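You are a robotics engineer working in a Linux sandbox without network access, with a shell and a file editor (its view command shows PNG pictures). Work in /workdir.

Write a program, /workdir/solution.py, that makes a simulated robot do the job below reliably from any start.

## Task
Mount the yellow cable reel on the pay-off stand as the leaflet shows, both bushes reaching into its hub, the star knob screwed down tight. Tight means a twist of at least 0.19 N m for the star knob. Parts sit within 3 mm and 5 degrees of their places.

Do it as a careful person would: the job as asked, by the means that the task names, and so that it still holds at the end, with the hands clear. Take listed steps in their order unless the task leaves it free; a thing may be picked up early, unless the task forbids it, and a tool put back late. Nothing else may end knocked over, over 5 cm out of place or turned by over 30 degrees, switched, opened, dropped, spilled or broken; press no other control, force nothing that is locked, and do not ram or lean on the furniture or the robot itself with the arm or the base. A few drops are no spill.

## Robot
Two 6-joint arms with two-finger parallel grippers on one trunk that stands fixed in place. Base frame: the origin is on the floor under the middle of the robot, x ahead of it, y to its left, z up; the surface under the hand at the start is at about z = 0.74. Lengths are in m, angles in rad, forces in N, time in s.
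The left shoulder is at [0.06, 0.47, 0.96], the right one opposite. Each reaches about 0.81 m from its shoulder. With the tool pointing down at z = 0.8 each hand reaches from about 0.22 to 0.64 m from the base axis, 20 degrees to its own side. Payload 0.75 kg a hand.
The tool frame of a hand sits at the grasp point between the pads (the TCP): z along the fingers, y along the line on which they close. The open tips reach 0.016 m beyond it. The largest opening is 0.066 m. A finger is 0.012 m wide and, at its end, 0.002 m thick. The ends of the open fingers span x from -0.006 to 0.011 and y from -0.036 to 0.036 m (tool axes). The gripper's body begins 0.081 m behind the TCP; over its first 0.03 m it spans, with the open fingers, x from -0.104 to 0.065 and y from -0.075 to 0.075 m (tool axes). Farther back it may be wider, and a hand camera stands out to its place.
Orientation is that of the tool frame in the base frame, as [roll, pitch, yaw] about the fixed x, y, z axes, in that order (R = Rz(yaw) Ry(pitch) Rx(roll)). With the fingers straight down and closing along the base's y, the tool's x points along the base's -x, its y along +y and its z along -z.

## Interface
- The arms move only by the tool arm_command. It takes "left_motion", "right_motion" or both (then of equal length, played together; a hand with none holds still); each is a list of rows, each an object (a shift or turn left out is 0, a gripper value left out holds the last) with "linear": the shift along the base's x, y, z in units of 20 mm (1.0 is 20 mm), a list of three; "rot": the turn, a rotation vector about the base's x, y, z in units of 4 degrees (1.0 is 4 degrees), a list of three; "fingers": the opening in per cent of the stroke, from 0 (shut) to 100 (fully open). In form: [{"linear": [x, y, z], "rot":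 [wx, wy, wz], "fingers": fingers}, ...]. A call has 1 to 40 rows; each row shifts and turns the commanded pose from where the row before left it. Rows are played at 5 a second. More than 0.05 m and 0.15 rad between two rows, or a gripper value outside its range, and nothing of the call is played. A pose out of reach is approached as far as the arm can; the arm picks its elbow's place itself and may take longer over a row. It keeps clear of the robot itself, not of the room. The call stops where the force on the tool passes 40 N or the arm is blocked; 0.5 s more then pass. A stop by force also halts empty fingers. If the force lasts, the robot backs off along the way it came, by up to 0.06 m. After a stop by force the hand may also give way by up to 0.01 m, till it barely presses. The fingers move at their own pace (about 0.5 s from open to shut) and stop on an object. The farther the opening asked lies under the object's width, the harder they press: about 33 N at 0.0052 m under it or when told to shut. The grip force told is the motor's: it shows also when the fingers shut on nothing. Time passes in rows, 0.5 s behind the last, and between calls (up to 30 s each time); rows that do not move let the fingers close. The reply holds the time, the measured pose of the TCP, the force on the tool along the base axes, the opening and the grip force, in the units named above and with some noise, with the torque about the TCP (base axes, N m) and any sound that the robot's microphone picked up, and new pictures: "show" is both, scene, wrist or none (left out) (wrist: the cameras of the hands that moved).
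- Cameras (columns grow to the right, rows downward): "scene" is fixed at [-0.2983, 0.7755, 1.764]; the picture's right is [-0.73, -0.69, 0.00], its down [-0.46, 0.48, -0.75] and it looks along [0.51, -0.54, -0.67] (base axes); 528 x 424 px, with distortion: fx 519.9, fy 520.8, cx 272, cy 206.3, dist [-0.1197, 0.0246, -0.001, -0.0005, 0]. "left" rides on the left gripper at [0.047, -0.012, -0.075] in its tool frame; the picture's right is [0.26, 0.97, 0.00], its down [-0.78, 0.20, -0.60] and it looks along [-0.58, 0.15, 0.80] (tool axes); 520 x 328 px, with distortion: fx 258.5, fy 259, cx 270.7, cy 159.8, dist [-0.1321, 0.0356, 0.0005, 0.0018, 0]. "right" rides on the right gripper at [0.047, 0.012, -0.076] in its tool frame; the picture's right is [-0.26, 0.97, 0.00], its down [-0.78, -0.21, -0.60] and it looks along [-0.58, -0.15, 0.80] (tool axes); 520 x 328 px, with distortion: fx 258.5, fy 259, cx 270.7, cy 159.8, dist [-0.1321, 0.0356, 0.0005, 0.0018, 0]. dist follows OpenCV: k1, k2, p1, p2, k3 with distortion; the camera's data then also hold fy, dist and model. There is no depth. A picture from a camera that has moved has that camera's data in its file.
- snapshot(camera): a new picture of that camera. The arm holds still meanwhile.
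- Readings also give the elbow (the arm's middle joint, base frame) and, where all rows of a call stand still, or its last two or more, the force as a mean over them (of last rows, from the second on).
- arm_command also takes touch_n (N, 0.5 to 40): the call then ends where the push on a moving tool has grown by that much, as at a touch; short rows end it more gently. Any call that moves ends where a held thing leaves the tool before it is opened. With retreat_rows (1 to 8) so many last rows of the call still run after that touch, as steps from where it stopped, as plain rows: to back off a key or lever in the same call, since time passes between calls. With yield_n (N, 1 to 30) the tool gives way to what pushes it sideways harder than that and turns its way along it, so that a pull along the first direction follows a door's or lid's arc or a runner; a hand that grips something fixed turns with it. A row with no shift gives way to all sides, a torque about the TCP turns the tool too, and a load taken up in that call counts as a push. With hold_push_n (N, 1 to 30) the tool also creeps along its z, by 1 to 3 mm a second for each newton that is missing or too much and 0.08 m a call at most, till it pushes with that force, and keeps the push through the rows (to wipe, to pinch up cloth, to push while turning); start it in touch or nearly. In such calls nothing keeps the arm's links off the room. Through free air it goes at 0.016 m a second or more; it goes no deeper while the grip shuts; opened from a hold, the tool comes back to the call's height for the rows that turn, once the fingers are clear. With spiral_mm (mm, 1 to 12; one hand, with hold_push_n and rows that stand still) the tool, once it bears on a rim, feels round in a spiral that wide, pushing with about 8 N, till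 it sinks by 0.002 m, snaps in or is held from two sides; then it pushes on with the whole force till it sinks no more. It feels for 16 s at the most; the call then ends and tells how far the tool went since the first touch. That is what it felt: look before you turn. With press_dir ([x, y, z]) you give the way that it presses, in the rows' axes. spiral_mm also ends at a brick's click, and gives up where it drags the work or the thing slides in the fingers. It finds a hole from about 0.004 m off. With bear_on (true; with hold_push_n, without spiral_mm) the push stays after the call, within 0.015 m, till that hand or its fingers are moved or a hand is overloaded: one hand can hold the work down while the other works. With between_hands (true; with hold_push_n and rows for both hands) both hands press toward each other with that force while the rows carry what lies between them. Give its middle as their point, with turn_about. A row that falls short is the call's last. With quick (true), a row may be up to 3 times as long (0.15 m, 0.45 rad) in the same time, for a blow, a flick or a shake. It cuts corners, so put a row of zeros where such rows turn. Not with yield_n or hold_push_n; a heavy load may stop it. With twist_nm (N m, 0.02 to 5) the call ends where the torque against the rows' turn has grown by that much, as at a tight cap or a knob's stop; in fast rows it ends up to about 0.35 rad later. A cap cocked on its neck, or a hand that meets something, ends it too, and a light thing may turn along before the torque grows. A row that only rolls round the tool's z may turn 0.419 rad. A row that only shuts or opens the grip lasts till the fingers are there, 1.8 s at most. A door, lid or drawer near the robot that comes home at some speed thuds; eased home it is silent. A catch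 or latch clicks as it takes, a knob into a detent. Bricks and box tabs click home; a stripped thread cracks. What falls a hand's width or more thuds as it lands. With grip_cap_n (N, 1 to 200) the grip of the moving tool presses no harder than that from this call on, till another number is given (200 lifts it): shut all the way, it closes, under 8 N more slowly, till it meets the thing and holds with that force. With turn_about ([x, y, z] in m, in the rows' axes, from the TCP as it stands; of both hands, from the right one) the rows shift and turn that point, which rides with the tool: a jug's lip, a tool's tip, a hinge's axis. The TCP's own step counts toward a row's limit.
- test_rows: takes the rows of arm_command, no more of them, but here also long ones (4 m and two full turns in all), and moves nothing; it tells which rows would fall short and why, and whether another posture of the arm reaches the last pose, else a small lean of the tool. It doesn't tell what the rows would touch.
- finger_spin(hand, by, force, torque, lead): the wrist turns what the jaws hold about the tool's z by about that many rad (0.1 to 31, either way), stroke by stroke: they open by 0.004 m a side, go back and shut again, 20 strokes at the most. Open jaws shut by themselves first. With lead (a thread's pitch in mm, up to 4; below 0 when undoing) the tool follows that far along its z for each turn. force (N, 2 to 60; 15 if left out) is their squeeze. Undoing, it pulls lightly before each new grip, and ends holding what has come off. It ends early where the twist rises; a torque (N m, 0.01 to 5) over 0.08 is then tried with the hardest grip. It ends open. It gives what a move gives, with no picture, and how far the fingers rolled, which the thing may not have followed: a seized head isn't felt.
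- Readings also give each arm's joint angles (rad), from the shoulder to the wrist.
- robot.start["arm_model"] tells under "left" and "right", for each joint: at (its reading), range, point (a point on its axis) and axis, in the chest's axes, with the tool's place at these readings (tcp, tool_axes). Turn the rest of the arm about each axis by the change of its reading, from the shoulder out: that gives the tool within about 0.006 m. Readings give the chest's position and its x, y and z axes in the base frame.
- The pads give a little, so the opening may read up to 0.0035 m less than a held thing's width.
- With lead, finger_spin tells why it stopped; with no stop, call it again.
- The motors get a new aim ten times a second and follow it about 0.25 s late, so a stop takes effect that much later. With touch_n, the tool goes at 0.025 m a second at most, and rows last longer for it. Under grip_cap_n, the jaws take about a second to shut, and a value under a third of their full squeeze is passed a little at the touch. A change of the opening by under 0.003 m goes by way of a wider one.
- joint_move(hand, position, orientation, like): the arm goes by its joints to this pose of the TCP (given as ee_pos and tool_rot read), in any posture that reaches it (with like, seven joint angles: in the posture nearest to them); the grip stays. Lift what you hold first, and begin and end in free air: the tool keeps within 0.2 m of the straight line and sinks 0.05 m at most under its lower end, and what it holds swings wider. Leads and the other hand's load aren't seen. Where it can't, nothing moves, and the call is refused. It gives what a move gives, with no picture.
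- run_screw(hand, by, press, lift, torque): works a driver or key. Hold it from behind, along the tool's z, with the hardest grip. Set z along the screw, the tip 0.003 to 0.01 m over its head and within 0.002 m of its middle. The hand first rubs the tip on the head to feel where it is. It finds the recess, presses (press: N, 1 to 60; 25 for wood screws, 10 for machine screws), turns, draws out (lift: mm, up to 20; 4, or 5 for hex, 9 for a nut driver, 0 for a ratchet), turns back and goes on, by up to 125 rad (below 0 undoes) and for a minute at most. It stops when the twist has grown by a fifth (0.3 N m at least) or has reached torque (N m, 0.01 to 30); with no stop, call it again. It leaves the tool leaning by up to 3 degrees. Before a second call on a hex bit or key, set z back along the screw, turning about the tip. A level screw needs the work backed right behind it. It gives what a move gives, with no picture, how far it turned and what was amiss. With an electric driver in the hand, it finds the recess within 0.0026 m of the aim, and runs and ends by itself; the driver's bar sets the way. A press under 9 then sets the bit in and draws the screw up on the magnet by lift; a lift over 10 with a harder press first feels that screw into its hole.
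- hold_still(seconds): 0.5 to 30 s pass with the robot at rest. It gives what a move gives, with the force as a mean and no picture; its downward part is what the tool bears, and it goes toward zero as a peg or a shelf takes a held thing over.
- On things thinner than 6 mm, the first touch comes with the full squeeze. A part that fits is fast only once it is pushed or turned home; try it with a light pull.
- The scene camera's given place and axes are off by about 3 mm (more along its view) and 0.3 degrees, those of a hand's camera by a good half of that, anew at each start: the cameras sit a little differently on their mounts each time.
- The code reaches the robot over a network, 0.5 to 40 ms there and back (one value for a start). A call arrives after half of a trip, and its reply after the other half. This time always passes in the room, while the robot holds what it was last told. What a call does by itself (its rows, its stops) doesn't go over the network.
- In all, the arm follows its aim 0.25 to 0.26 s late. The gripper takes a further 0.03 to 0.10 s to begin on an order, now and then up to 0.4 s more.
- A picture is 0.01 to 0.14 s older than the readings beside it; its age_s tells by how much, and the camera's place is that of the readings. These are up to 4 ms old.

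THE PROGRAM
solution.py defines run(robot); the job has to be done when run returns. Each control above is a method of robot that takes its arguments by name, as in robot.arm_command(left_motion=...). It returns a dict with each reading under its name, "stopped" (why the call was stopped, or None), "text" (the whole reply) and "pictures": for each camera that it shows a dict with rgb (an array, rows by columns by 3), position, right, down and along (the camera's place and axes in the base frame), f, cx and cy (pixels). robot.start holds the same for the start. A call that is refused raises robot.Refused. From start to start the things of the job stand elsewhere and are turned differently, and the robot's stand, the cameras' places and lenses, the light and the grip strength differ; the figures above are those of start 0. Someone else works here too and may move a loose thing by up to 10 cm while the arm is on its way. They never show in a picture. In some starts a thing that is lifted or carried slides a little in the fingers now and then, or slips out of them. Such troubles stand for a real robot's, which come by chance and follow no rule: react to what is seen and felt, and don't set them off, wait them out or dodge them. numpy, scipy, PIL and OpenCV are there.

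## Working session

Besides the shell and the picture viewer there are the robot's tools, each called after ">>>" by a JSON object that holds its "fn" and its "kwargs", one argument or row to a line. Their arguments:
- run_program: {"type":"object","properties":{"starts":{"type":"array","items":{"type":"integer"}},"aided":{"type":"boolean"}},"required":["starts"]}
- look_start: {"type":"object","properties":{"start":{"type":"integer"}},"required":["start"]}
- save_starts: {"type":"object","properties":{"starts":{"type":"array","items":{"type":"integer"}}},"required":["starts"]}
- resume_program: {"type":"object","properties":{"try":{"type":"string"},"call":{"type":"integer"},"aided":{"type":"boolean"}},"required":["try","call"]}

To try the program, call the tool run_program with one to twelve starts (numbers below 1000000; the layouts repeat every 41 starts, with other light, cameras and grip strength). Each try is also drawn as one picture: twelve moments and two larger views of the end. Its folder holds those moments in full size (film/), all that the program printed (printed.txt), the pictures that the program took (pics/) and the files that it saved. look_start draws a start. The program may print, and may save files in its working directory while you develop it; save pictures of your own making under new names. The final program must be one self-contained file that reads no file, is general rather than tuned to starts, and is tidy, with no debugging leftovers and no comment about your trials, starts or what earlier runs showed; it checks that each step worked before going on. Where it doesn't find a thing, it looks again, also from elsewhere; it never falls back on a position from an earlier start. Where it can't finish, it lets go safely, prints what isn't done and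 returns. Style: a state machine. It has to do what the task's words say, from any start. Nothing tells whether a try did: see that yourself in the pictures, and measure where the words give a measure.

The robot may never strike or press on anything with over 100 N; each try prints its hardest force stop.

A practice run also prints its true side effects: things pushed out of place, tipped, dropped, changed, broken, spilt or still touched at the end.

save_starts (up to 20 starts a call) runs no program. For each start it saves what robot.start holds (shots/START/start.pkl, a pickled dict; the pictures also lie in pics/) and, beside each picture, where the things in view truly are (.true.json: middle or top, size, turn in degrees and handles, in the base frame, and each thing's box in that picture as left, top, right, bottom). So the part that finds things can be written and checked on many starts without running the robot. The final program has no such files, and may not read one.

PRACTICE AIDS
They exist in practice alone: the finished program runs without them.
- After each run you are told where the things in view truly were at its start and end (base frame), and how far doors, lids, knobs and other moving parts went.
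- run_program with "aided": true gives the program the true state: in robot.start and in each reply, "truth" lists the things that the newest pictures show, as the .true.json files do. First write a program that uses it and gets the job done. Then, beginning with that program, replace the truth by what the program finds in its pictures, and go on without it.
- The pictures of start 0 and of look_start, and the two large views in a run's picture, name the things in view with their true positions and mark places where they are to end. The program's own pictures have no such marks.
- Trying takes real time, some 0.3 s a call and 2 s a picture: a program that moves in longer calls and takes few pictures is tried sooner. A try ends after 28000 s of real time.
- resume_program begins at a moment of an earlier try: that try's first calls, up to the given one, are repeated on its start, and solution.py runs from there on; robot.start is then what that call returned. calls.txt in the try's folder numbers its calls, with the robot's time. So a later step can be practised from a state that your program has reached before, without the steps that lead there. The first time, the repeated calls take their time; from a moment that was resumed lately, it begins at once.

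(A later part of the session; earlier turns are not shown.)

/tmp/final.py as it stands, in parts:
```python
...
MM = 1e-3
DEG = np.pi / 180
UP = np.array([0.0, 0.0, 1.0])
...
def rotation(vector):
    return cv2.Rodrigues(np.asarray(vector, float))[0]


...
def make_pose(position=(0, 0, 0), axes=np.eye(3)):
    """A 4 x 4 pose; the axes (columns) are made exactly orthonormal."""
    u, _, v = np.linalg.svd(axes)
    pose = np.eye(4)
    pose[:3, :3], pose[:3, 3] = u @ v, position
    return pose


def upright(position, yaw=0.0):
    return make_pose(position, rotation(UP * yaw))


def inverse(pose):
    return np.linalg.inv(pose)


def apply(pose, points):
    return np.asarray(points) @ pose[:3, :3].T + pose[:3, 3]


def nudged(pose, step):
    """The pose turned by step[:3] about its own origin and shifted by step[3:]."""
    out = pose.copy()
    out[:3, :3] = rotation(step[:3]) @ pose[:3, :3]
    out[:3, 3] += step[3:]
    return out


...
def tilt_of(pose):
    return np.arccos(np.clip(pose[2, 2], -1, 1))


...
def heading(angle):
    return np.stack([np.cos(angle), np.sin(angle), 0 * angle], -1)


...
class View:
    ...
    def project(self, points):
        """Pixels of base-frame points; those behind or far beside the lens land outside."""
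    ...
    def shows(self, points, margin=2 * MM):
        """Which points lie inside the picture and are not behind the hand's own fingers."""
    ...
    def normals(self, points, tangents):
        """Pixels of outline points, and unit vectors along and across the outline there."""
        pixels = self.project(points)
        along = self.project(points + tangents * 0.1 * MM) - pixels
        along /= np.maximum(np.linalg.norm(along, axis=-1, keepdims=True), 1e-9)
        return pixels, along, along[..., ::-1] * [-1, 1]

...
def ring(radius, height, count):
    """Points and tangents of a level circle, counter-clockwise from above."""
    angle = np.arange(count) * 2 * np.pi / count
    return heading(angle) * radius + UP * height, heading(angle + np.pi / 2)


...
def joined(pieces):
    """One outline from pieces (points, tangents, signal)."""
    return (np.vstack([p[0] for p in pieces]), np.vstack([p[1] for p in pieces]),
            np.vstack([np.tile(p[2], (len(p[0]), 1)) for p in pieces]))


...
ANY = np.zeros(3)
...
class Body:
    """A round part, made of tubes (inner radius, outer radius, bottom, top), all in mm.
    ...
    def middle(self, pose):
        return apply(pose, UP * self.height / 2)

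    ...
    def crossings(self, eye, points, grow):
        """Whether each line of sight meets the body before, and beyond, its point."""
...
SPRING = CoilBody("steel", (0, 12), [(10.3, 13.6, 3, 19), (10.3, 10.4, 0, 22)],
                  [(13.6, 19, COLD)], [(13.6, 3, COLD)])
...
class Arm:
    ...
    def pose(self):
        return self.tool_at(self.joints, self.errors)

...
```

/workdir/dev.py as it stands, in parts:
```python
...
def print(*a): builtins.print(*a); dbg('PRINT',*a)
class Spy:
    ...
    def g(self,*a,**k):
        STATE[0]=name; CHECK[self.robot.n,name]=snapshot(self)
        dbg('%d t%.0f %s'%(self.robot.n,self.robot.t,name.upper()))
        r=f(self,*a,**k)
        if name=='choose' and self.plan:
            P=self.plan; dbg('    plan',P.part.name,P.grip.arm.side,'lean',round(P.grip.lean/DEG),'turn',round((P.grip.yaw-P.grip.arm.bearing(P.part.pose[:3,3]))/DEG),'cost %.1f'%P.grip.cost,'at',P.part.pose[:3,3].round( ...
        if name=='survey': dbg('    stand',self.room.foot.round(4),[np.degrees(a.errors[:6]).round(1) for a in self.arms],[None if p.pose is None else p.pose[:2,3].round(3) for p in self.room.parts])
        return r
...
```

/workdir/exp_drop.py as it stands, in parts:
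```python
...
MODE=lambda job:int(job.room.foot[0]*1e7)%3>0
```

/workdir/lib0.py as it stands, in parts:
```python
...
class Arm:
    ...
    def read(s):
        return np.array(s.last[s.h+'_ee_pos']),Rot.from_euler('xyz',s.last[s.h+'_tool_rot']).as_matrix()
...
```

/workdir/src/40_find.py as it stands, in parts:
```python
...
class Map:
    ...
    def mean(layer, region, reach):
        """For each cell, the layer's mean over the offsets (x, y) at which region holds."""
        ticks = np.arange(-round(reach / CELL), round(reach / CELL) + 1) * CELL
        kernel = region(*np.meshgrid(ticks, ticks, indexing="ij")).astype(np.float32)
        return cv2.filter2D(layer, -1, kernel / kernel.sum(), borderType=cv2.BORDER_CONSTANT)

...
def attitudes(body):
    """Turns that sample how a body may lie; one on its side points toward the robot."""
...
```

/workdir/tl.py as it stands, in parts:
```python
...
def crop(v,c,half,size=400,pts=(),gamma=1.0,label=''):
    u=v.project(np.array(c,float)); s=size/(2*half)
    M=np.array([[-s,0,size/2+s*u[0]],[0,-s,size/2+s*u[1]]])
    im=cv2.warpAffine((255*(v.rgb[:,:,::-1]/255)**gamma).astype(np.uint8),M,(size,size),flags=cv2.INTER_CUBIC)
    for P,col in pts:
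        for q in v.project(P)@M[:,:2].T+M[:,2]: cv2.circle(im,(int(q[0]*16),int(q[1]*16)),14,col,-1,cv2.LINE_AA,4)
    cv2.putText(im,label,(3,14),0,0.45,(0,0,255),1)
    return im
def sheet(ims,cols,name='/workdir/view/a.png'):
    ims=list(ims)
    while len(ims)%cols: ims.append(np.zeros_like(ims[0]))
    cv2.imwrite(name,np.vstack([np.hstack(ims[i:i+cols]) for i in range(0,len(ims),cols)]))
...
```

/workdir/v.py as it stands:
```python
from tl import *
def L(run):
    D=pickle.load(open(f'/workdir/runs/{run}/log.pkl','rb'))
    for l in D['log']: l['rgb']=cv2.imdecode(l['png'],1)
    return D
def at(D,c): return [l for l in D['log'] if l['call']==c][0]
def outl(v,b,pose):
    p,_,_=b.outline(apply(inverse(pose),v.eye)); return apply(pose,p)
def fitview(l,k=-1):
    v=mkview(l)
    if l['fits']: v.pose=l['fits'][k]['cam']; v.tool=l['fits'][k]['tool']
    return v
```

View /workdir/view/a.png

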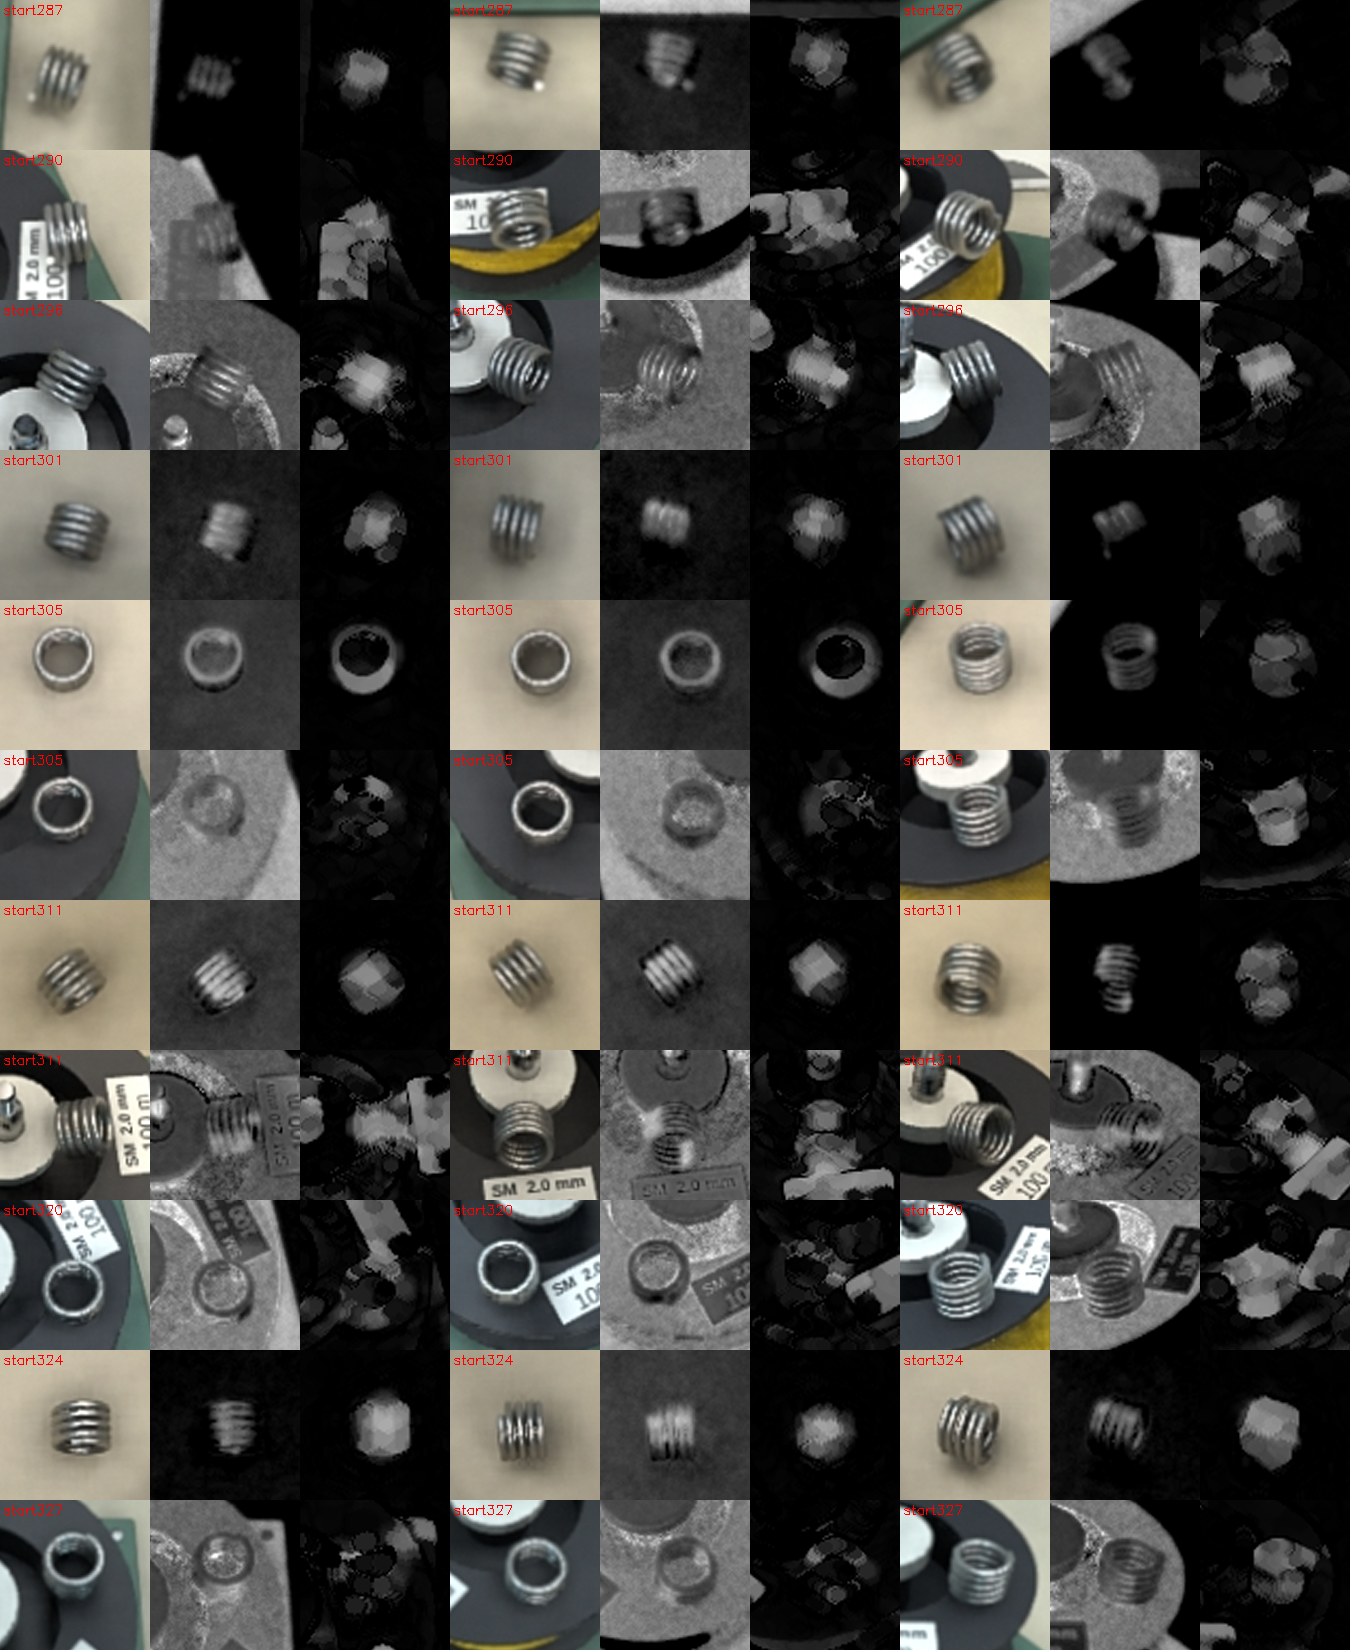

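```bash
cd /workdir; export MALLOC_TRIM_THRESHOLD_=1000000000 MALLOC_MMAP_THRESHOLD_=1000000000
cat > sd2.py <<'E'
from sd1 import *
C0=float(os.environ.get('C0',.02)); SM=float(os.environ.get('SM',1.3)); OUT=float(os.environ.get('OUT',0))
def stripes(view,place):
    if not hasattr(view,'J'):
        scale=view.focal[0]/np.linalg.norm(place-view.eye)*MM
        light=np.log(cv2.GaussianBlur(view.rgb.mean(2),(0,0),0.5)+20)
        dy,dx=np.gradient(light-cv2.GaussianBlur(light,(0,0),2*scale))
        J=cv2.GaussianBlur(cv2.merge([dx*dx-dy*dy,2*dx*dy,dx*dx+dy*dy]),(0,0),SM*scale)
        view.J=J[...,:2]/(J[...,2:]+C0**2)
    return view.J
RINGS=joined([(*ring(r*MM,z*MM,24),ANY) for r,z in [(13.3,3),(13.3,7),(13.3,11),(13.3,15),(13.3,19),(11,5),(11,11),(11,17),(12.15,1),(12.15,21)]])
SOLID=Body('steel',(0,12),[(11,13.3,1,21)],[(13,1,ANY)],[])
def coil_scores(view,pose,shifts):
    P,T,_=RINGS
    seen=~SOLID.crossings(apply(inverse(pose),view.eye),P,-0.3*MM)[0]&view.shows(apply(pose,P))
    if seen.sum()<8: return np.zeros(len(shifts))
    points=apply(pose,P[seen]); x,y=view.normals(points,T[seen]@pose[:3,:3].T)[2].T
    found=cv2.remap(stripes(view,pose[:3,3]),view.project(points+shifts[:,None]).astype(np.float32),None,cv2.INTER_LINEAR)
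    return (found*np.c_[x*x-y*y,2*x*y]).sum(2).mean(1)
def about(middle, axes): return make_pose(middle - axes[:, 2] * SPRING.height / 2, axes)
def fit_coil(views,place):
    def best_shift(pose, reach, step):
        ticks = np.arange(-reach, reach + step / 2, step)
        shifts = np.stack(np.meshgrid(ticks, ticks, ticks), -1).reshape(-1, 3)
        score = sum(coil_scores(view, pose, shifts) for view in views)/len(views)
        return score.max(), nudged(pose, np.r_[0, 0, 0, shifts[score.argmax()]])
    G=sorted((best_shift(about(place,a),16*MM,4*MM) for a in attitudes(SPRING)),key=lambda g:-g[0])
    s,p=G[0]
    for turn in (8,4):
        s,p=max((best_shift(about(SPRING.middle(p),p[:3,:3]@rotation(np.r_[a,b,0]*turn*DEG)),3*MM,1*MM) for a,b in product((-1,0,1),repeat=2)),key=lambda g:g[0])
    return p,s
if __name__=='__main__':
    ims=[]; neg=[]
    for x in X:
        t=time.time(); p,s=fit_coil(x['V'],x['at']); x['fit']=p
        if not x['true']: neg.append(round(s,2)); continue
        print(x['run'],x['state'],'s%.2f'%s,'tilt %d dir %d'%(tilt_of(p)/DEG,np.arctan2(p[1,2],p[0,2])/DEG),((SPRING.middle(p)-x['true']['centre'])*1e3).round(1),x['true']['tilt'],x['true']['yaw'],'%.1fs'%(time.time()-t))
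        if x['state']=='oracle':
            for v in x['V']:
                c=SPRING.middle(p); ims.append(crop(v,c,0.03*v.focal[0]/np.linalg.norm(c-v.eye),170,[(outl(v,SPRING,p),(0,0,255))],label=x['run'][4:]))
    print(sorted(neg)); sheet(ims,9)
E
python sd2.py
```

```text
046_start223 search s0.75 tilt 11 dir -136 [10.  1.  8.] 0 122.0 2.9s
050_start287 oracle s0.42 tilt 80 dir -4 [23. -1. -4.] 90 -107.0 2.5s
050_start287 search s0.42 tilt 72 dir -4 [24. -1. -5.] 90 -107.0 2.3s
050_start290 oracle s0.54 tilt 86 dir -103 [-1.  4.  1.] 90 -16.0 2.0s
050_start296 oracle s0.55 tilt 64 dir -110 [ 2.  1. -1.] 68 -8.0 2.1s
050_start301 oracle s0.44 tilt 89 dir 171 [-2. -1. -4.] 90 -101.0 2.8s
050_start301 search s0.47 tilt 89 dir 171 [-2. -1. -2.] 90 -101.0 2.9s
050_start305 oracle s0.70 tilt 11 dir -136 [10.  2.  4.] 0 113.0 3.1s
050_start305 search s0.74 tilt 11 dir -136 [9. 2. 7.] 0 113.0 3.2s
050_start305 oracle s0.38 tilt 41 dir 89 [ 9. -3.  7.] 0 149.0 2.9s
050_start311 oracle s0.54 tilt 94 dir -168 [-2.  3. -3.] 90 99.0 2.6s
050_start311 search s0.53 tilt 94 dir -168 [-2.  3. -1.] 90 99.0 2.4s
050_start311 oracle s0.54 tilt 60 dir -179 [-5.  0. -3.] 119 89.0 2.3s
050_start320 oracle s0.38 tilt 27 dir -148 [ 22. -11. -10.] 0 158.0 2.5s
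050_start324 oracle s0.48 tilt 87 dir 140 [-3. -1.  0.] 90 -131.0 2.6s
050_start324 search s0.47 tilt 87 dir 140 [-3.  0. -1.] 90 -131.0 2.9s
050_start327 oracle s0.73 tilt 19 dir 127 [ 1. -5.  7.] 0 59.0 2.3s
050_start39 oracle s0.71 tilt 9 dir -145 [2. 2. 3.] 180 180.0 3.5s
050_start39 search s0.70 tilt 11 dir -136 [2. 2. 5.] 180 180.0 3.1s
[np.float64(0.01), np.float64(0.05), np.float64(0.14), np.float64(0.19), np.float64(0.25), np.float64(0.28), np.float64(0.28), np.float64(0.32), np.float64(0.35), np.float64(0.35), np.float64(0.35), np.float64(0.36), np.float64(0.36), np.float64(0.37), np.float64(0.38), np.float64(0.41), np.float64(0.42), np.float64(0.42), np.float64(0.44), np.float64(0.44), np.float64(0.45), np.float64(0.48), np.float64(0.5), np.float64(0.51), np.float64(0.52), np.float64(0.54), np.float64(0.54), np.float64(0.54), np.float64(0.55), np.float64(0.58)]
```

View /workdir/view/a.png

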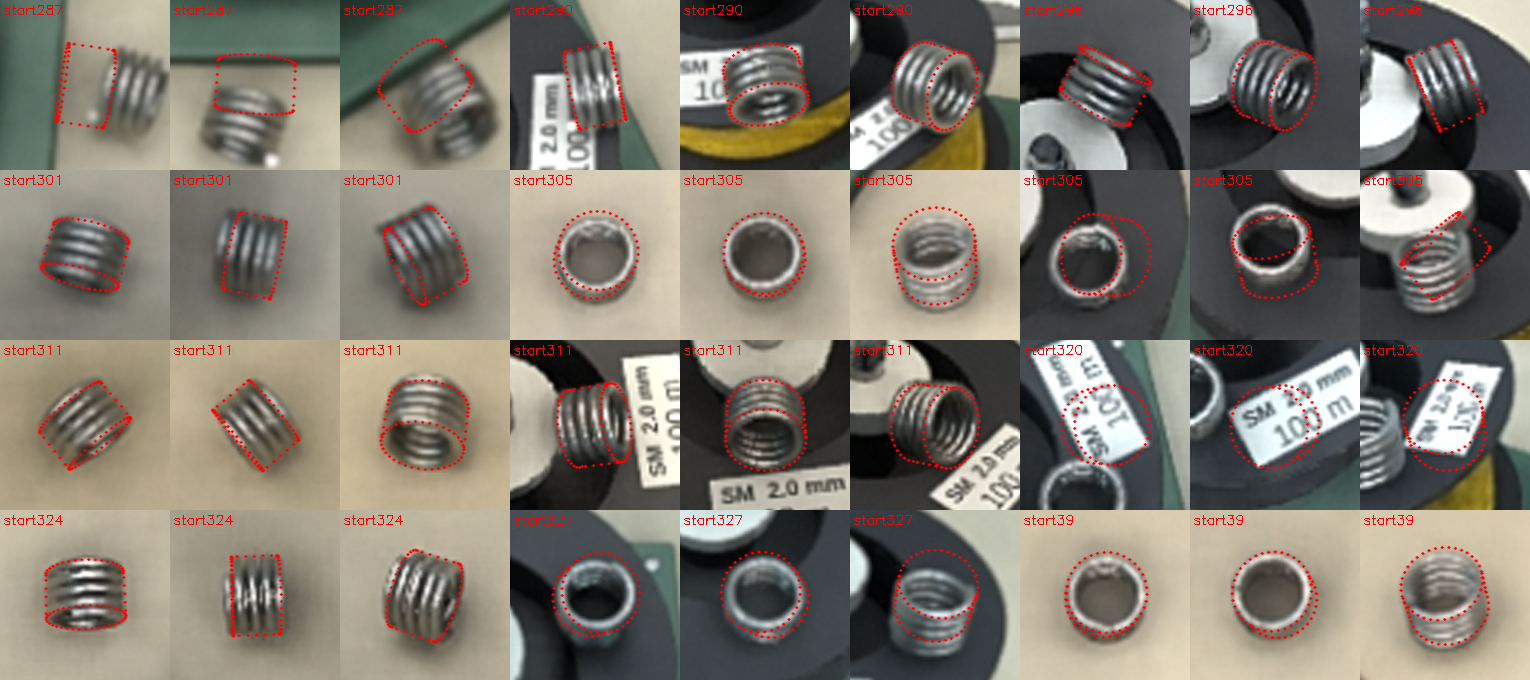

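```bash
cd /workdir; export MALLOC_TRIM_THRESHOLD_=1000000000 MALLOC_MMAP_THRESHOLD_=1000000000; nproc
python - <<'E'
s=open('sd2.py').read()
s=s.replace("dy,dx=np.gradient(light-cv2.GaussianBlur(light,(0,0),2*scale))","K=cv2.getStructuringElement(cv2.MORPH_ELLIPSE,(int(2.2*scale)*2+3,)*2); dy,dx=np.gradient(cv2.morphologyEx(light,cv2.MORPH_TOPHAT,K))")
s=s.replace("fit_coil(x['V'],x['at'])","fit_coil(x['V'],x['true']['centre']+np.array([.005,-.005,0]) if x['true'] else x['at'])").replace("neg.append(round(s,2))","neg.append(round(float(s),2))")
open('sd2.py','w').write(s)
E
python sd2.py
```

```text
2
046_start223 search s0.70 tilt 12 dir -130 [10.  2.  8.] 0 122.0 2.6s
050_start287 oracle s0.28 tilt 93 dir 164 [ 9.  1. -3.] 90 -107.0 2.0s
050_start287 search s0.27 tilt 90 dir 163 [13.  1. -5.] 90 -107.0 2.1s
050_start290 oracle s0.46 tilt 86 dir -103 [-1.  4.  1.] 90 -16.0 2.2s
050_start296 oracle s0.47 tilt 69 dir -113 [ 1.  1. -1.] 68 -8.0 1.9s
050_start301 oracle s0.32 tilt 103 dir 165 [  0.  -0. -11.] 90 -101.0 1.8s
050_start301 search s0.33 tilt 89 dir 171 [-1.  0. -3.] 90 -101.0 2.2s
050_start305 oracle s0.61 tilt 14 dir -147 [10.  2.  5.] 0 113.0 2.2s
050_start305 search s0.65 tilt 9 dir -155 [9. 2. 8.] 0 113.0 2.3s
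050_start305 oracle s0.74 tilt 14 dir -147 [10.  4.  2.] 0 149.0 2.3s
050_start311 oracle s0.38 tilt 94 dir -168 [ 2.  4. -8.] 90 99.0 2.5s
050_start311 search s0.37 tilt 98 dir -168 [  3.   2. -11.] 90 99.0 2.9s
050_start311 oracle s0.46 tilt 35 dir 150 [-8. -1. -2.] 119 89.0 3.3s
050_start320 oracle s0.74 tilt 17 dir -116 [-7.  4.  2.] 0 158.0 2.6s
050_start324 oracle s0.34 tilt 77 dir -36 [-3. -1. -3.] 90 -131.0 2.9s
050_start324 search s0.32 tilt 77 dir -36 [-3. -1. -4.] 90 -131.0 2.8s
050_start327 oracle s0.71 tilt 22 dir 135 [ 2. -6.  5.] 0 59.0 3.0s
050_start39 oracle s0.62 tilt 11 dir -136 [1. 2. 6.] 180 180.0 1.9s
050_start39 search s0.60 tilt 14 dir -124 [1. 1. 9.] 180 180.0 1.8s
[0.0, 0.01, 0.01, 0.06, 0.06, 0.06, 0.07, 0.08, 0.08, 0.1, 0.11, 0.14, 0.15, 0.17, 0.17, 0.18, 0.18, 0.19, 0.19, 0.2, 0.21, 0.21, 0.23, 0.23, 0.24, 0.26, 0.28, 0.29, 0.29, 0.33]
```

View /workdir/view/a.png

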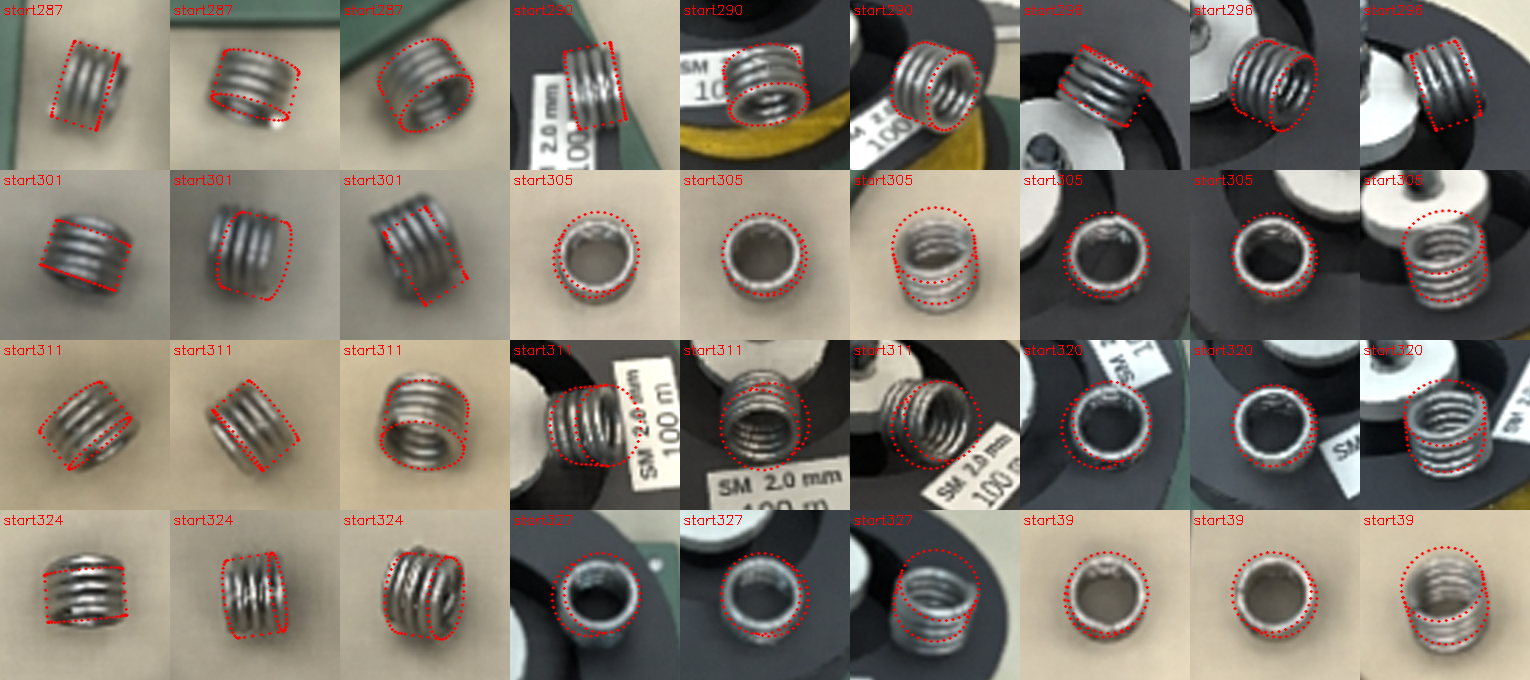

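```bash
cd /workdir; export MALLOC_TRIM_THRESHOLD_=1000000000 MALLOC_MMAP_THRESHOLD_=1000000000
cat > sd3.py <<'E'
from sd1 import *
GAIN=float(os.environ.get('GAIN',10)); SM=float(os.environ.get('SM',1.4)); MODE=os.environ.get('MODE','dog')
TURNS=np.linspace(0,4.5,109)
WIRE=heading(2*np.pi*TURNS)*12.15*MM+UP*(1+4.45*TURNS[:,None])*MM
def ridges(view,place):
    scale=view.focal[0]/np.linalg.norm(place-view.eye)*MM
    light=np.log(cv2.GaussianBlur(view.rgb.mean(2),(0,0),0.5)+20)
    d=light-cv2.GaussianBlur(light,(0,0),SM*scale)
    if MODE=='norm': return d/np.sqrt(cv2.GaussianBlur(d*d,(0,0),2.5*scale)+1/GAIN**2)
    return np.tanh(GAIN*d)
def wire_in_sight(eye):
    sight=eye-WIRE
    chord=-2*(WIRE*sight)[:,:2].sum(1)/(sight*sight)[:,:2].sum(1)
    z=WIRE[:,2]+chord*sight[:,2]
    return WIRE[(chord<0)|(np.abs(z-11*MM)>10*MM)]
def coil_scores(view,R,pose,moves):
    half=int(np.abs(moves).max())+2
    maps=[]
    for yaw in np.arange(6)*60*DEG:
        turned=pose@upright([0,0,0],yaw)
        points=apply(turned,wire_in_sight(apply(inverse(turned),view.eye)))
        maps.append(np.mean([cv2.getRectSubPix(R,(2*half+1,)*2,p) for p in view.project(points)],0))
    best=cv2.dilate(np.max(maps,0),np.ones((3,3)))
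    i,j=(moves.round().astype(int)+half).T
    return best[j,i]
def about(middle, axes): return make_pose(middle - axes[:, 2] * SPRING.height / 2, axes)
def fit_coil(views,place):
    ticks=np.arange(-15,16,1.0)*MM
    shifts=np.stack(np.meshgrid(ticks, ticks, ticks), -1).reshape(-1, 3)
    D=[(v,ridges(v,place),v.project(place+shifts)-v.project(place)) for v in views]
    def best(axes):
        score=sum(coil_scores(v,R,about(place,axes),m) for v,R,m in D)/len(views)
        return score.max(),about(place+shifts[score.argmax()],axes)
    G=sorted(map(best,attitudes(SPRING)),key=lambda g:-g[0]); out=[]
    for s,p in G[:3]:
        for turn in (8,4):
            s,p=max((best(p[:3,:3]@rotation(np.r_[a,b,0]*turn*DEG)) for a,b in product((-1,0,1),repeat=2)),key=lambda g:g[0])
        out.append((s,p))
    s,p=max(out,key=lambda g:g[0])
    return p,s
if __name__=='__main__':
    ims=[]; neg=[]
    for x in X:
        if not x['true'] and 'pos' in sys.argv: continue
        t=time.time(); p,s=fit_coil(x['V'],x['true']['centre']+np.array([.005,-.005,0]) if x['true'] else x['at'])
        if not x['true']: neg.append(round(float(s),2)); continue
        print(x['run'],x['state'],'s%.2f'%s,'tilt %d dir %d'%(tilt_of(p)/DEG,np.arctan2(p[1,2],p[0,2])/DEG),((SPRING.middle(p)-x['true']['centre'])*1e3).round(1),x['true']['tilt'],x['true']['yaw'],'%.1fs'%(time.time()-t))
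        if x['state']=='oracle':
            for v in x['V']:
                c=SPRING.middle(p); ims.append(crop(v,c,0.03*v.focal[0]/np.linalg.norm(c-v.eye),170,[(outl(v,SPRING,p),(0,0,255))],label=x['run'][4:]))
    print(sorted(neg)); sheet(ims,9,'/workdir/view/%s.png'%MODE)
E
export OMP_NUM_THREADS=1 OPENBLAS_NUM_THREADS=1
(MODE=norm GAIN=30 python sd3.py > /tmp/o2) & python sd3.py; wait; cat /tmp/o2
```

```text
046_start223 search s0.38 tilt 7 dir 180 [9. 0. 7.] 0 122.0 2.7s
050_start287 oracle s0.28 tilt 99 dir 163 [11.  7.  4.] 90 -107.0 1.7s
050_start287 search s0.27 tilt 79 dir -15 [10.  8.  5.] 90 -107.0 1.8s
050_start290 oracle s0.45 tilt 82 dir 79 [-2.  7.  3.] 90 -16.0 1.8s
050_start296 oracle s0.62 tilt 65 dir -114 [ 3.  1. -2.] 68 -8.0 1.6s
050_start301 oracle s0.36 tilt 103 dir 165 [-8. -5. 14.] 90 -101.0 1.6s
050_start301 search s0.33 tilt 76 dir -8 [-1.  6.  7.] 90 -101.0 2.2s
050_start305 oracle s0.35 tilt 12 dir -130 [ 7.  2. 12.] 0 113.0 3.4s
050_start305 search s0.36 tilt 8 dir -178 [ 8.  3. 11.] 0 113.0 3.5s
050_start305 oracle s0.56 tilt 8 dir -153 [10.  3.  2.] 0 149.0 3.9s
050_start311 oracle s0.34 tilt 80 dir 8 [1. 2. 1.] 90 99.0 2.3s
050_start311 search s0.33 tilt 77 dir 7 [ 1.  7. -6.] 90 99.0 2.2s
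050_start311 oracle s0.38 tilt 76 dir -175 [-5.  1.  0.] 119 89.0 2.2s
050_start320 oracle s0.51 tilt 5 dir 134 [-7.  3. -2.] 0 158.0 2.2s
050_start324 oracle s0.42 tilt 92 dir 139 [-3. -1. -6.] 90 -131.0 2.2s
050_start324 search s0.41 tilt 91 dir 141 [ 0.  3. -9.] 90 -131.0 1.9s
050_start327 oracle s0.48 tilt 16 dir -178 [ 3. -5.  2.] 0 59.0 3.0s
050_start39 oracle s0.40 tilt 10 dir -112 [0. 2. 6.] 180 180.0 3.0s
050_start39 search s0.39 tilt 9 dir -155 [0. 1. 9.] 180 180.0 2.9s
[0.01, 0.07, 0.08, 0.09, 0.1, 0.1, 0.11, 0.12, 0.13, 0.13, 0.14, 0.15, 0.16, 0.16, 0.17, 0.18, 0.18, 0.19, 0.19, 0.2, 0.22, 0.22, 0.23, 0.24, 0.26, 0.31, 0.34, 0.34, 0.38, 0.4]
046_start223 search s0.60 tilt 8 dir 153 [9. 0. 7.] 0 122.0 2.9s
050_start287 oracle s0.41 tilt 100 dir 159 [ 7. -2.  0.] 90 -107.0 2.4s
050_start287 search s0.42 tilt 82 dir -23 [ 8. -3.  2.] 90 -107.0 2.1s
050_start290 oracle s0.55 tilt 97 dir -101 [-5.  3.  7.] 90 -16.0 2.0s
050_start296 oracle s0.73 tilt 65 dir -114 [ 3.  1. -2.] 68 -8.0 2.1s
050_start301 oracle s0.51 tilt 95 dir 170 [-2.  3. -3.] 90 -101.0 1.6s
050_start301 search s0.47 tilt 75 dir -16 [-7. -3. 11.] 90 -101.0 4.0s
050_start305 oracle s0.55 tilt 12 dir -130 [ 7.  2. 12.] 0 113.0 3.6s
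050_start305 search s0.57 tilt 8 dir -178 [ 8.  3. 11.] 0 113.0 3.5s
050_start305 oracle s0.77 tilt 8 dir -153 [10.  3.  2.] 0 149.0 3.6s
050_start311 oracle s0.47 tilt 80 dir 8 [-3.  1. 10.] 90 99.0 1.9s
050_start311 search s0.44 tilt 77 dir 7 [ 2.  8. -9.] 90 99.0 2.6s
050_start311 oracle s0.47 tilt 76 dir -175 [-5.  1.  0.] 119 89.0 2.5s
050_start320 oracle s0.68 tilt 10 dir -112 [-9.  2. 10.] 0 158.0 2.8s
050_start324 oracle s0.50 tilt 92 dir 139 [-3. -1. -8.] 90 -131.0 2.3s
050_start324 search s0.50 tilt 90 dir 142 [-1.  0. -3.] 90 -131.0 2.1s
050_start327 oracle s0.67 tilt 16 dir -178 [ 3. -5.  2.] 0 59.0 2.5s
050_start39 oracle s0.64 tilt 8 dir -118 [0. 2. 6.] 180 180.0 3.0s
050_start39 search s0.61 tilt 9 dir -155 [0. 1. 9.] 180 180.0 2.9s
[0.03, 0.12, 0.13, 0.13, 0.17, 0.2, 0.21, 0.22, 0.23, 0.24, 0.25, 0.25, 0.27, 0.28, 0.29, 0.29, 0.29, 0.3, 0.31, 0.31, 0.34, 0.34, 0.36, 0.36, 0.4, 0.41, 0.41, 0.46, 0.46, 0.46]
```

View /workdir/view/norm.png

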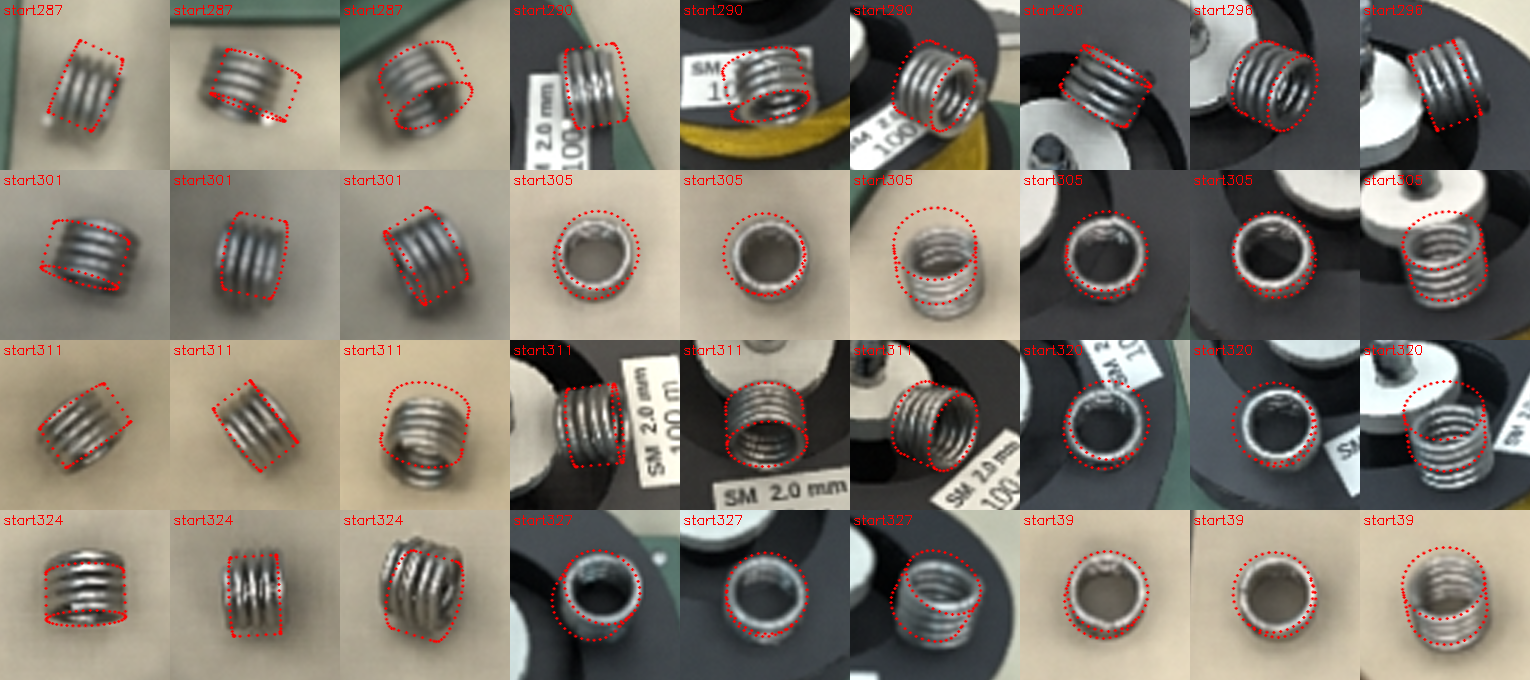

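```bash
cd /workdir; export MALLOC_TRIM_THRESHOLD_=1000000000 MALLOC_MMAP_THRESHOLD_=1000000000 OMP_NUM_THREADS=1 OPENBLAS_NUM_THREADS=1
cat > sd4.py <<'E'
from sd1 import *
cv2.setNumThreads(1)
E=lambda k,d:type(d)(os.environ.get(k,d))
C0=E('C0',.01); SM=E('SM',1.3); MODE=E('MODE','top'); EW=E('EW',0.)
def stripes(view,place):
    scale=view.focal[0]/np.linalg.norm(place-view.eye)*MM
    light=np.log(cv2.GaussianBlur(view.rgb.mean(2),(0,0),0.5)+20)
    K=cv2.getStructuringElement(cv2.MORPH_ELLIPSE,(int(2.2*scale)*2+3,)*2)
    op=lambda a:cv2.morphologyEx(a,cv2.MORPH_OPEN,K); cl=lambda a:cv2.morphologyEx(a,cv2.MORPH_CLOSE,K)
    dy,dx=np.gradient(light-op(light) if MODE=='top' else light-(op(light)+cl(light))/2 if MODE=='both' else light)
    J=cv2.GaussianBlur(cv2.merge([dx*dx-dy*dy,2*dx*dy,dx*dx+dy*dy]),(0,0),SM*scale)
    J=J[...,:2]/(J[...,2:]+C0**2)
    if MODE=='gate':
        t=cv2.GaussianBlur(light-op(light),(0,0),1.5*scale); J=J*(t/(t+.03))[...,None]
    return J
RINGS=joined([(*ring(r*MM,z*MM,24),ANY) for r,z in [(13.3,3),(13.3,7),(13.3,11),(13.3,15),(13.3,19),(11,5),(11,11),(11,17),(12.15,1),(12.15,21)]])
SOLID=Body('steel',(0,12),[(11,13.3,1,21)],[(13,1,ANY)],[])
def coil_scores(view,J,pose,shifts):
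    P,T,_=RINGS
    seen=~SOLID.crossings(apply(inverse(pose),view.eye),P,-0.3*MM)[0]
    points=apply(pose,P[seen]); x,y=view.normals(points,T[seen]@pose[:3,:3].T)[2].T
    found=cv2.remap(J,view.project(points+shifts[:,None]).astype(np.float32),None,cv2.INTER_LINEAR)
    return (found*np.c_[x*x-y*y,2*x*y]).sum(2).mean(1)
def about(middle, axes): return make_pose(middle - axes[:, 2] * SPRING.height / 2, axes)
def fit_coil(views,place):
    Js=[stripes(v,place) for v in views]
    def best_shift(pose, reach, step):
        ticks = np.arange(-reach, reach + step / 2, step)
        shifts = np.stack(np.meshgrid(ticks, ticks, [0.]), -1).reshape(-1, 3)
        S=np.array([coil_scores(view,J, pose, shifts) for view,J in zip(views,Js)]); score=S.mean(0)
        return score.max(), nudged(pose, np.r_[0, 0, 0, shifts[score.argmax()]]),S[:,score.argmax()]
    s,p,e=max((best_shift(about(place,a),21*MM,3*MM) for a in attitudes(SPRING)),key=lambda g:g[0])
    for turn in (7,):
        s,p,e=max((best_shift(about(SPRING.middle(p),p[:3,:3]@rotation(np.r_[a,b,0]*turn*DEG)),3*MM,1*MM) for a,b in product((-1,0,1),repeat=2)),key=lambda g:g[0])
    return p,s,e
if __name__=='__main__':
    ims=[]; neg=[]; pos=[]
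    for x in X:
        c=x['true']['centre']+np.array([.005,-.005,0]) if x['true'] else x['at'].copy()
        c[2]=.752 if c[2]<.8 else .857
        t=time.time(); p,s,e=fit_coil(x['V'],c)
        if not x['true']:
            neg.append('%.2f/%.2f'%(s,e.min()))
            if s>.2 and 'v' in sys.argv: print('NEG',x['run'],e.round(2),(c-x['stand'][:3,3]).round(3),round(tilt_of(p)/DEG))
            continue
        pos.append('%.2f/%.2f'%(s,e.min()))
        if 'v' in sys.argv: print(x['run'],x['state'],e.round(2),'tilt %d dir %d'%(tilt_of(p)/DEG,np.arctan2(p[1,2],p[0,2])/DEG),((SPRING.middle(p)-x['true']['centre'])*1e3).round(1),x['true']['tilt'],x['true']['yaw'],'%.1fs'%(time.time()-t))
        if x['state']=='oracle':
            for v in x['V']:
                c=SPRING.middle(p); ims.append(crop(v,c,0.03*v.focal[0]/np.linalg.norm(c-v.eye),170,[(outl(v,SPRING,p),(0,0,255))],label=x['run'][4:]))
    print(MODE,C0,SM,'neg',*sorted(neg)[-6:],'pos',*sorted(pos)[:8]); sheet(ims,9)
E
for m in top both gate; do (MODE=$m C0=.01 python sd4.py &  MODE=$m C0=.005 python sd4.py; wait); done
```

```text
top 0.005 1.3 neg 0.34/0.17 0.35/0.03 0.35/0.17 0.36/0.15 0.40/0.25 0.41/0.32 pos 0.30/0.11 0.35/0.29 0.36/0.16 0.37/0.31 0.40/0.37 0.41/0.35 0.42/0.33 0.42/0.36
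top 0.01 1.3 neg 0.29/0.09 0.30/0.15 0.31/0.02 0.31/0.16 0.37/0.30 0.40/0.24 pos 0.30/0.13 0.30/0.29 0.33/0.28 0.36/0.30 0.37/0.34 0.38/0.33 0.40/0.30 0.40/0.33
both 0.01 1.3 neg 0.34/0.01 0.35/0.10 0.35/0.21 0.36/0.17 0.40/0.28 0.40/0.32 pos 0.39/0.37 0.40/0.30 0.44/0.36 0.44/0.37 0.45/0.38 0.46/0.38 0.47/0.42 0.48/0.44
both 0.005 1.3 neg 0.41/0.31 0.42/0.21 0.42/0.27 0.43/0.12 0.43/0.24 0.46/0.38 pos 0.43/0.34 0.43/0.35 0.45/0.38 0.46/0.39 0.46/0.39 0.48/0.40 0.48/0.42 0.50/0.46
gate 0.01 1.3 neg 0.20/0.10 0.24/0.14 0.24/0.15 0.24/0.19 0.27/0.06 0.29/0.20 pos 0.17/0.11 0.17/0.12 0.19/0.17 0.19/0.18 0.24/0.18 0.25/0.19 0.27/0.24 0.28/0.21
gate 0.005 1.3 neg 0.21/0.06 0.24/0.14 0.24/0.15 0.24/0.19 0.27/0.06 0.29/0.20 pos 0.17/0.12 0.17/0.12 0.19/0.16 0.19/0.18 0.24/0.18 0.25/0.19 0.27/0.24 0.29/0.21
```

```bash
cd /workdir; export MALLOC_TRIM_THRESHOLD_=1000000000 MALLOC_MMAP_THRESHOLD_=1000000000 OMP_NUM_THREADS=1 OPENBLAS_NUM_THREADS=1
(MODE=both C0=.015 SM=2.0 python sd4.py &  MODE=both C0=.02 python sd4.py; wait);  MODE=both C0=.015 python sd4.py v
```

```text
both 0.015 2.0 neg 0.30/0.09 0.31/0.19 0.32/0.08 0.33/0.01 0.34/0.28 0.39/0.28 pos 0.40/0.26 0.40/0.29 0.44/0.40 0.45/0.39 0.46/0.42 0.46/0.43 0.46/0.44 0.49/0.46
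both 0.02 1.3 neg 0.26/0.22 0.27/0.00 0.27/0.11 0.27/0.16 0.28/0.24 0.34/0.29 pos 0.34/0.21 0.34/0.24 0.39/0.32 0.41/0.33 0.42/0.35 0.42/0.36 0.44/0.39 0.45/0.41
046_start223 search [0.76 0.8  0.5 ] tilt 7 dir 180 [11.  2.  1.] 0 122.0 0.6s
050_start287 oracle [0.34 0.4  0.34] tilt 78 dir 0 [21.  1. -1.] 90 -107.0 0.6s
050_start287 search [0.26 0.47 0.36] tilt 72 dir 0 [24.  4. -1.] 90 -107.0 0.7s
NEG 050_start287 [0.35 0.18 0.18] [0.101 0.083 0.012] 12
NEG 050_start287 [0.35 0.34 0.07] [-0.022  0.024  0.117] 82
050_start290 oracle [0.46 0.53 0.51] tilt 83 dir -104 [ 0.  4. -1.] 90 -16.0 0.6s
NEG 050_start290 [0.15 0.4  0.21] [0.017 0.084 0.012] 65
NEG 050_start290 [0.2  0.2  0.27] [ 0.102 -0.083  0.012] 24
NEG 050_start290 [0.51 0.07 0.26] [ 0.113 -0.641  0.012] 61
NEG 050_start290 [0.28 0.43 0.45] [-0.046 -0.06   0.117] 61
050_start296 oracle [0.53 0.5  0.58] tilt 65 dir -110 [2. 2. 2.] 68 -8.0 0.6s
NEG 050_start296 [0.18 0.32 0.2 ] [-0.063  0.002  0.117] 72
NEG 050_start296 [0.45 0.23 0.14] [0.224 0.083 0.012] 79
NEG 050_start296 [0.32 0.42 0.19] [0.227 0.117 0.012] 72
050_start301 oracle [0.46 0.34 0.44] tilt 89 dir 171 [-3. -1. -1.] 90 -101.0 0.8s
NEG 050_start301 [0.24 0.29 0.31] [-0.085  0.091  0.012] 15
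NEG 050_start301 [0.37 0.04 0.24] [-0.016  0.086  0.012] 72
NEG 050_start301 [0.39 0.09 0.23] [0.003 0.104 0.012] 72
050_start301 search [0.48 0.35 0.48] tilt 89 dir 171 [-2. -1. -1.] 90 -101.0 0.8s
NEG 050_start301 [0.34 0.45 0.15] [0.188 0.189 0.012] 79
050_start305 oracle [0.7  0.78 0.44] tilt 12 dir -139 [11.  3.  1.] 0 113.0 0.8s
050_start305 search [0.77 0.72 0.48] tilt 9 dir -175 [11.  3.  1.] 0 113.0 1.0s
050_start305 oracle [0.82 0.83 0.53] tilt 18 dir -154 [10.  4.  1.] 0 149.0 1.1s
NEG 050_start305 [0.22 0.11 0.35] [ 0.015 -0.072  0.117] 42
NEG 050_start305 [0.35 0.01 0.34] [ 0.066 -0.007  0.117] 43
050_start311 oracle [0.46 0.48 0.46] tilt 83 dir -170 [-1.  2. -1.] 90 99.0 1.0s
NEG 050_start311 [0.27 0.33 0.41] [ 0.173 -0.008  0.012] 58
050_start311 search [0.5  0.47 0.41] tilt 90 dir -171 [-1.  2. -1.] 90 99.0 1.0s
050_start311 oracle [0.42 0.49 0.48] tilt 72 dir 180 [-6.  1.  2.] 119 89.0 1.0s
NEG 050_start311 [0.09 0.51 0.21] [-0.08  -0.006  0.117] 72
050_start320 oracle [0.72 0.79 0.63] tilt 20 dir -122 [-6.  4.  1.] 0 158.0 1.0s
NEG 050_start320 [0.22 0.32 0.2 ] [ 0.105 -0.063  0.012] 12
NEG 050_start320 [0.59 0.   0.31] [ 0.295 -0.642  0.012] 54
NEG 050_start320 [0.23 0.32 0.17] [0.234 0.202 0.012] 61
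050_start324 oracle [0.43 0.37 0.51] tilt 90 dir 137 [-2.  0. -1.] 90 -131.0 1.0s
050_start324 search [0.43 0.36 0.49] tilt 90 dir 137 [-3.  0. -1.] 90 -131.0 0.9s
NEG 050_start324 [0.04 0.4  0.17] [0.224 0.101 0.012] 47
050_start327 oracle [0.72 0.74 0.57] tilt 20 dir 122 [ 3. -7.  1.] 0 59.0 1.1s
NEG 050_start327 [0.36 0.37 0.07] [-0.057  0.027  0.117] 72
NEG 050_start327 [0.19 0.31 0.3 ] [0.251 0.069 0.012] 54
NEG 050_start327 [0.16 0.29 0.27] [0.232 0.043 0.012] 54
050_start39 oracle [0.73 0.74 0.47] tilt 9 dir -135 [2. 3. 1.] 180 180.0 1.1s
050_start39 search [0.74 0.72 0.41] tilt 9 dir -135 [2. 2. 1.] 180 180.0 0.9s
both 0.015 1.3 neg 0.28/0.24 0.30/0.00 0.31/0.15 0.31/0.19 0.34/0.27 0.39/0.28 pos 0.36/0.34 0.37/0.26 0.41/0.34 0.43/0.36 0.44/0.35 0.44/0.37 0.46/0.41 0.46/0.42
```

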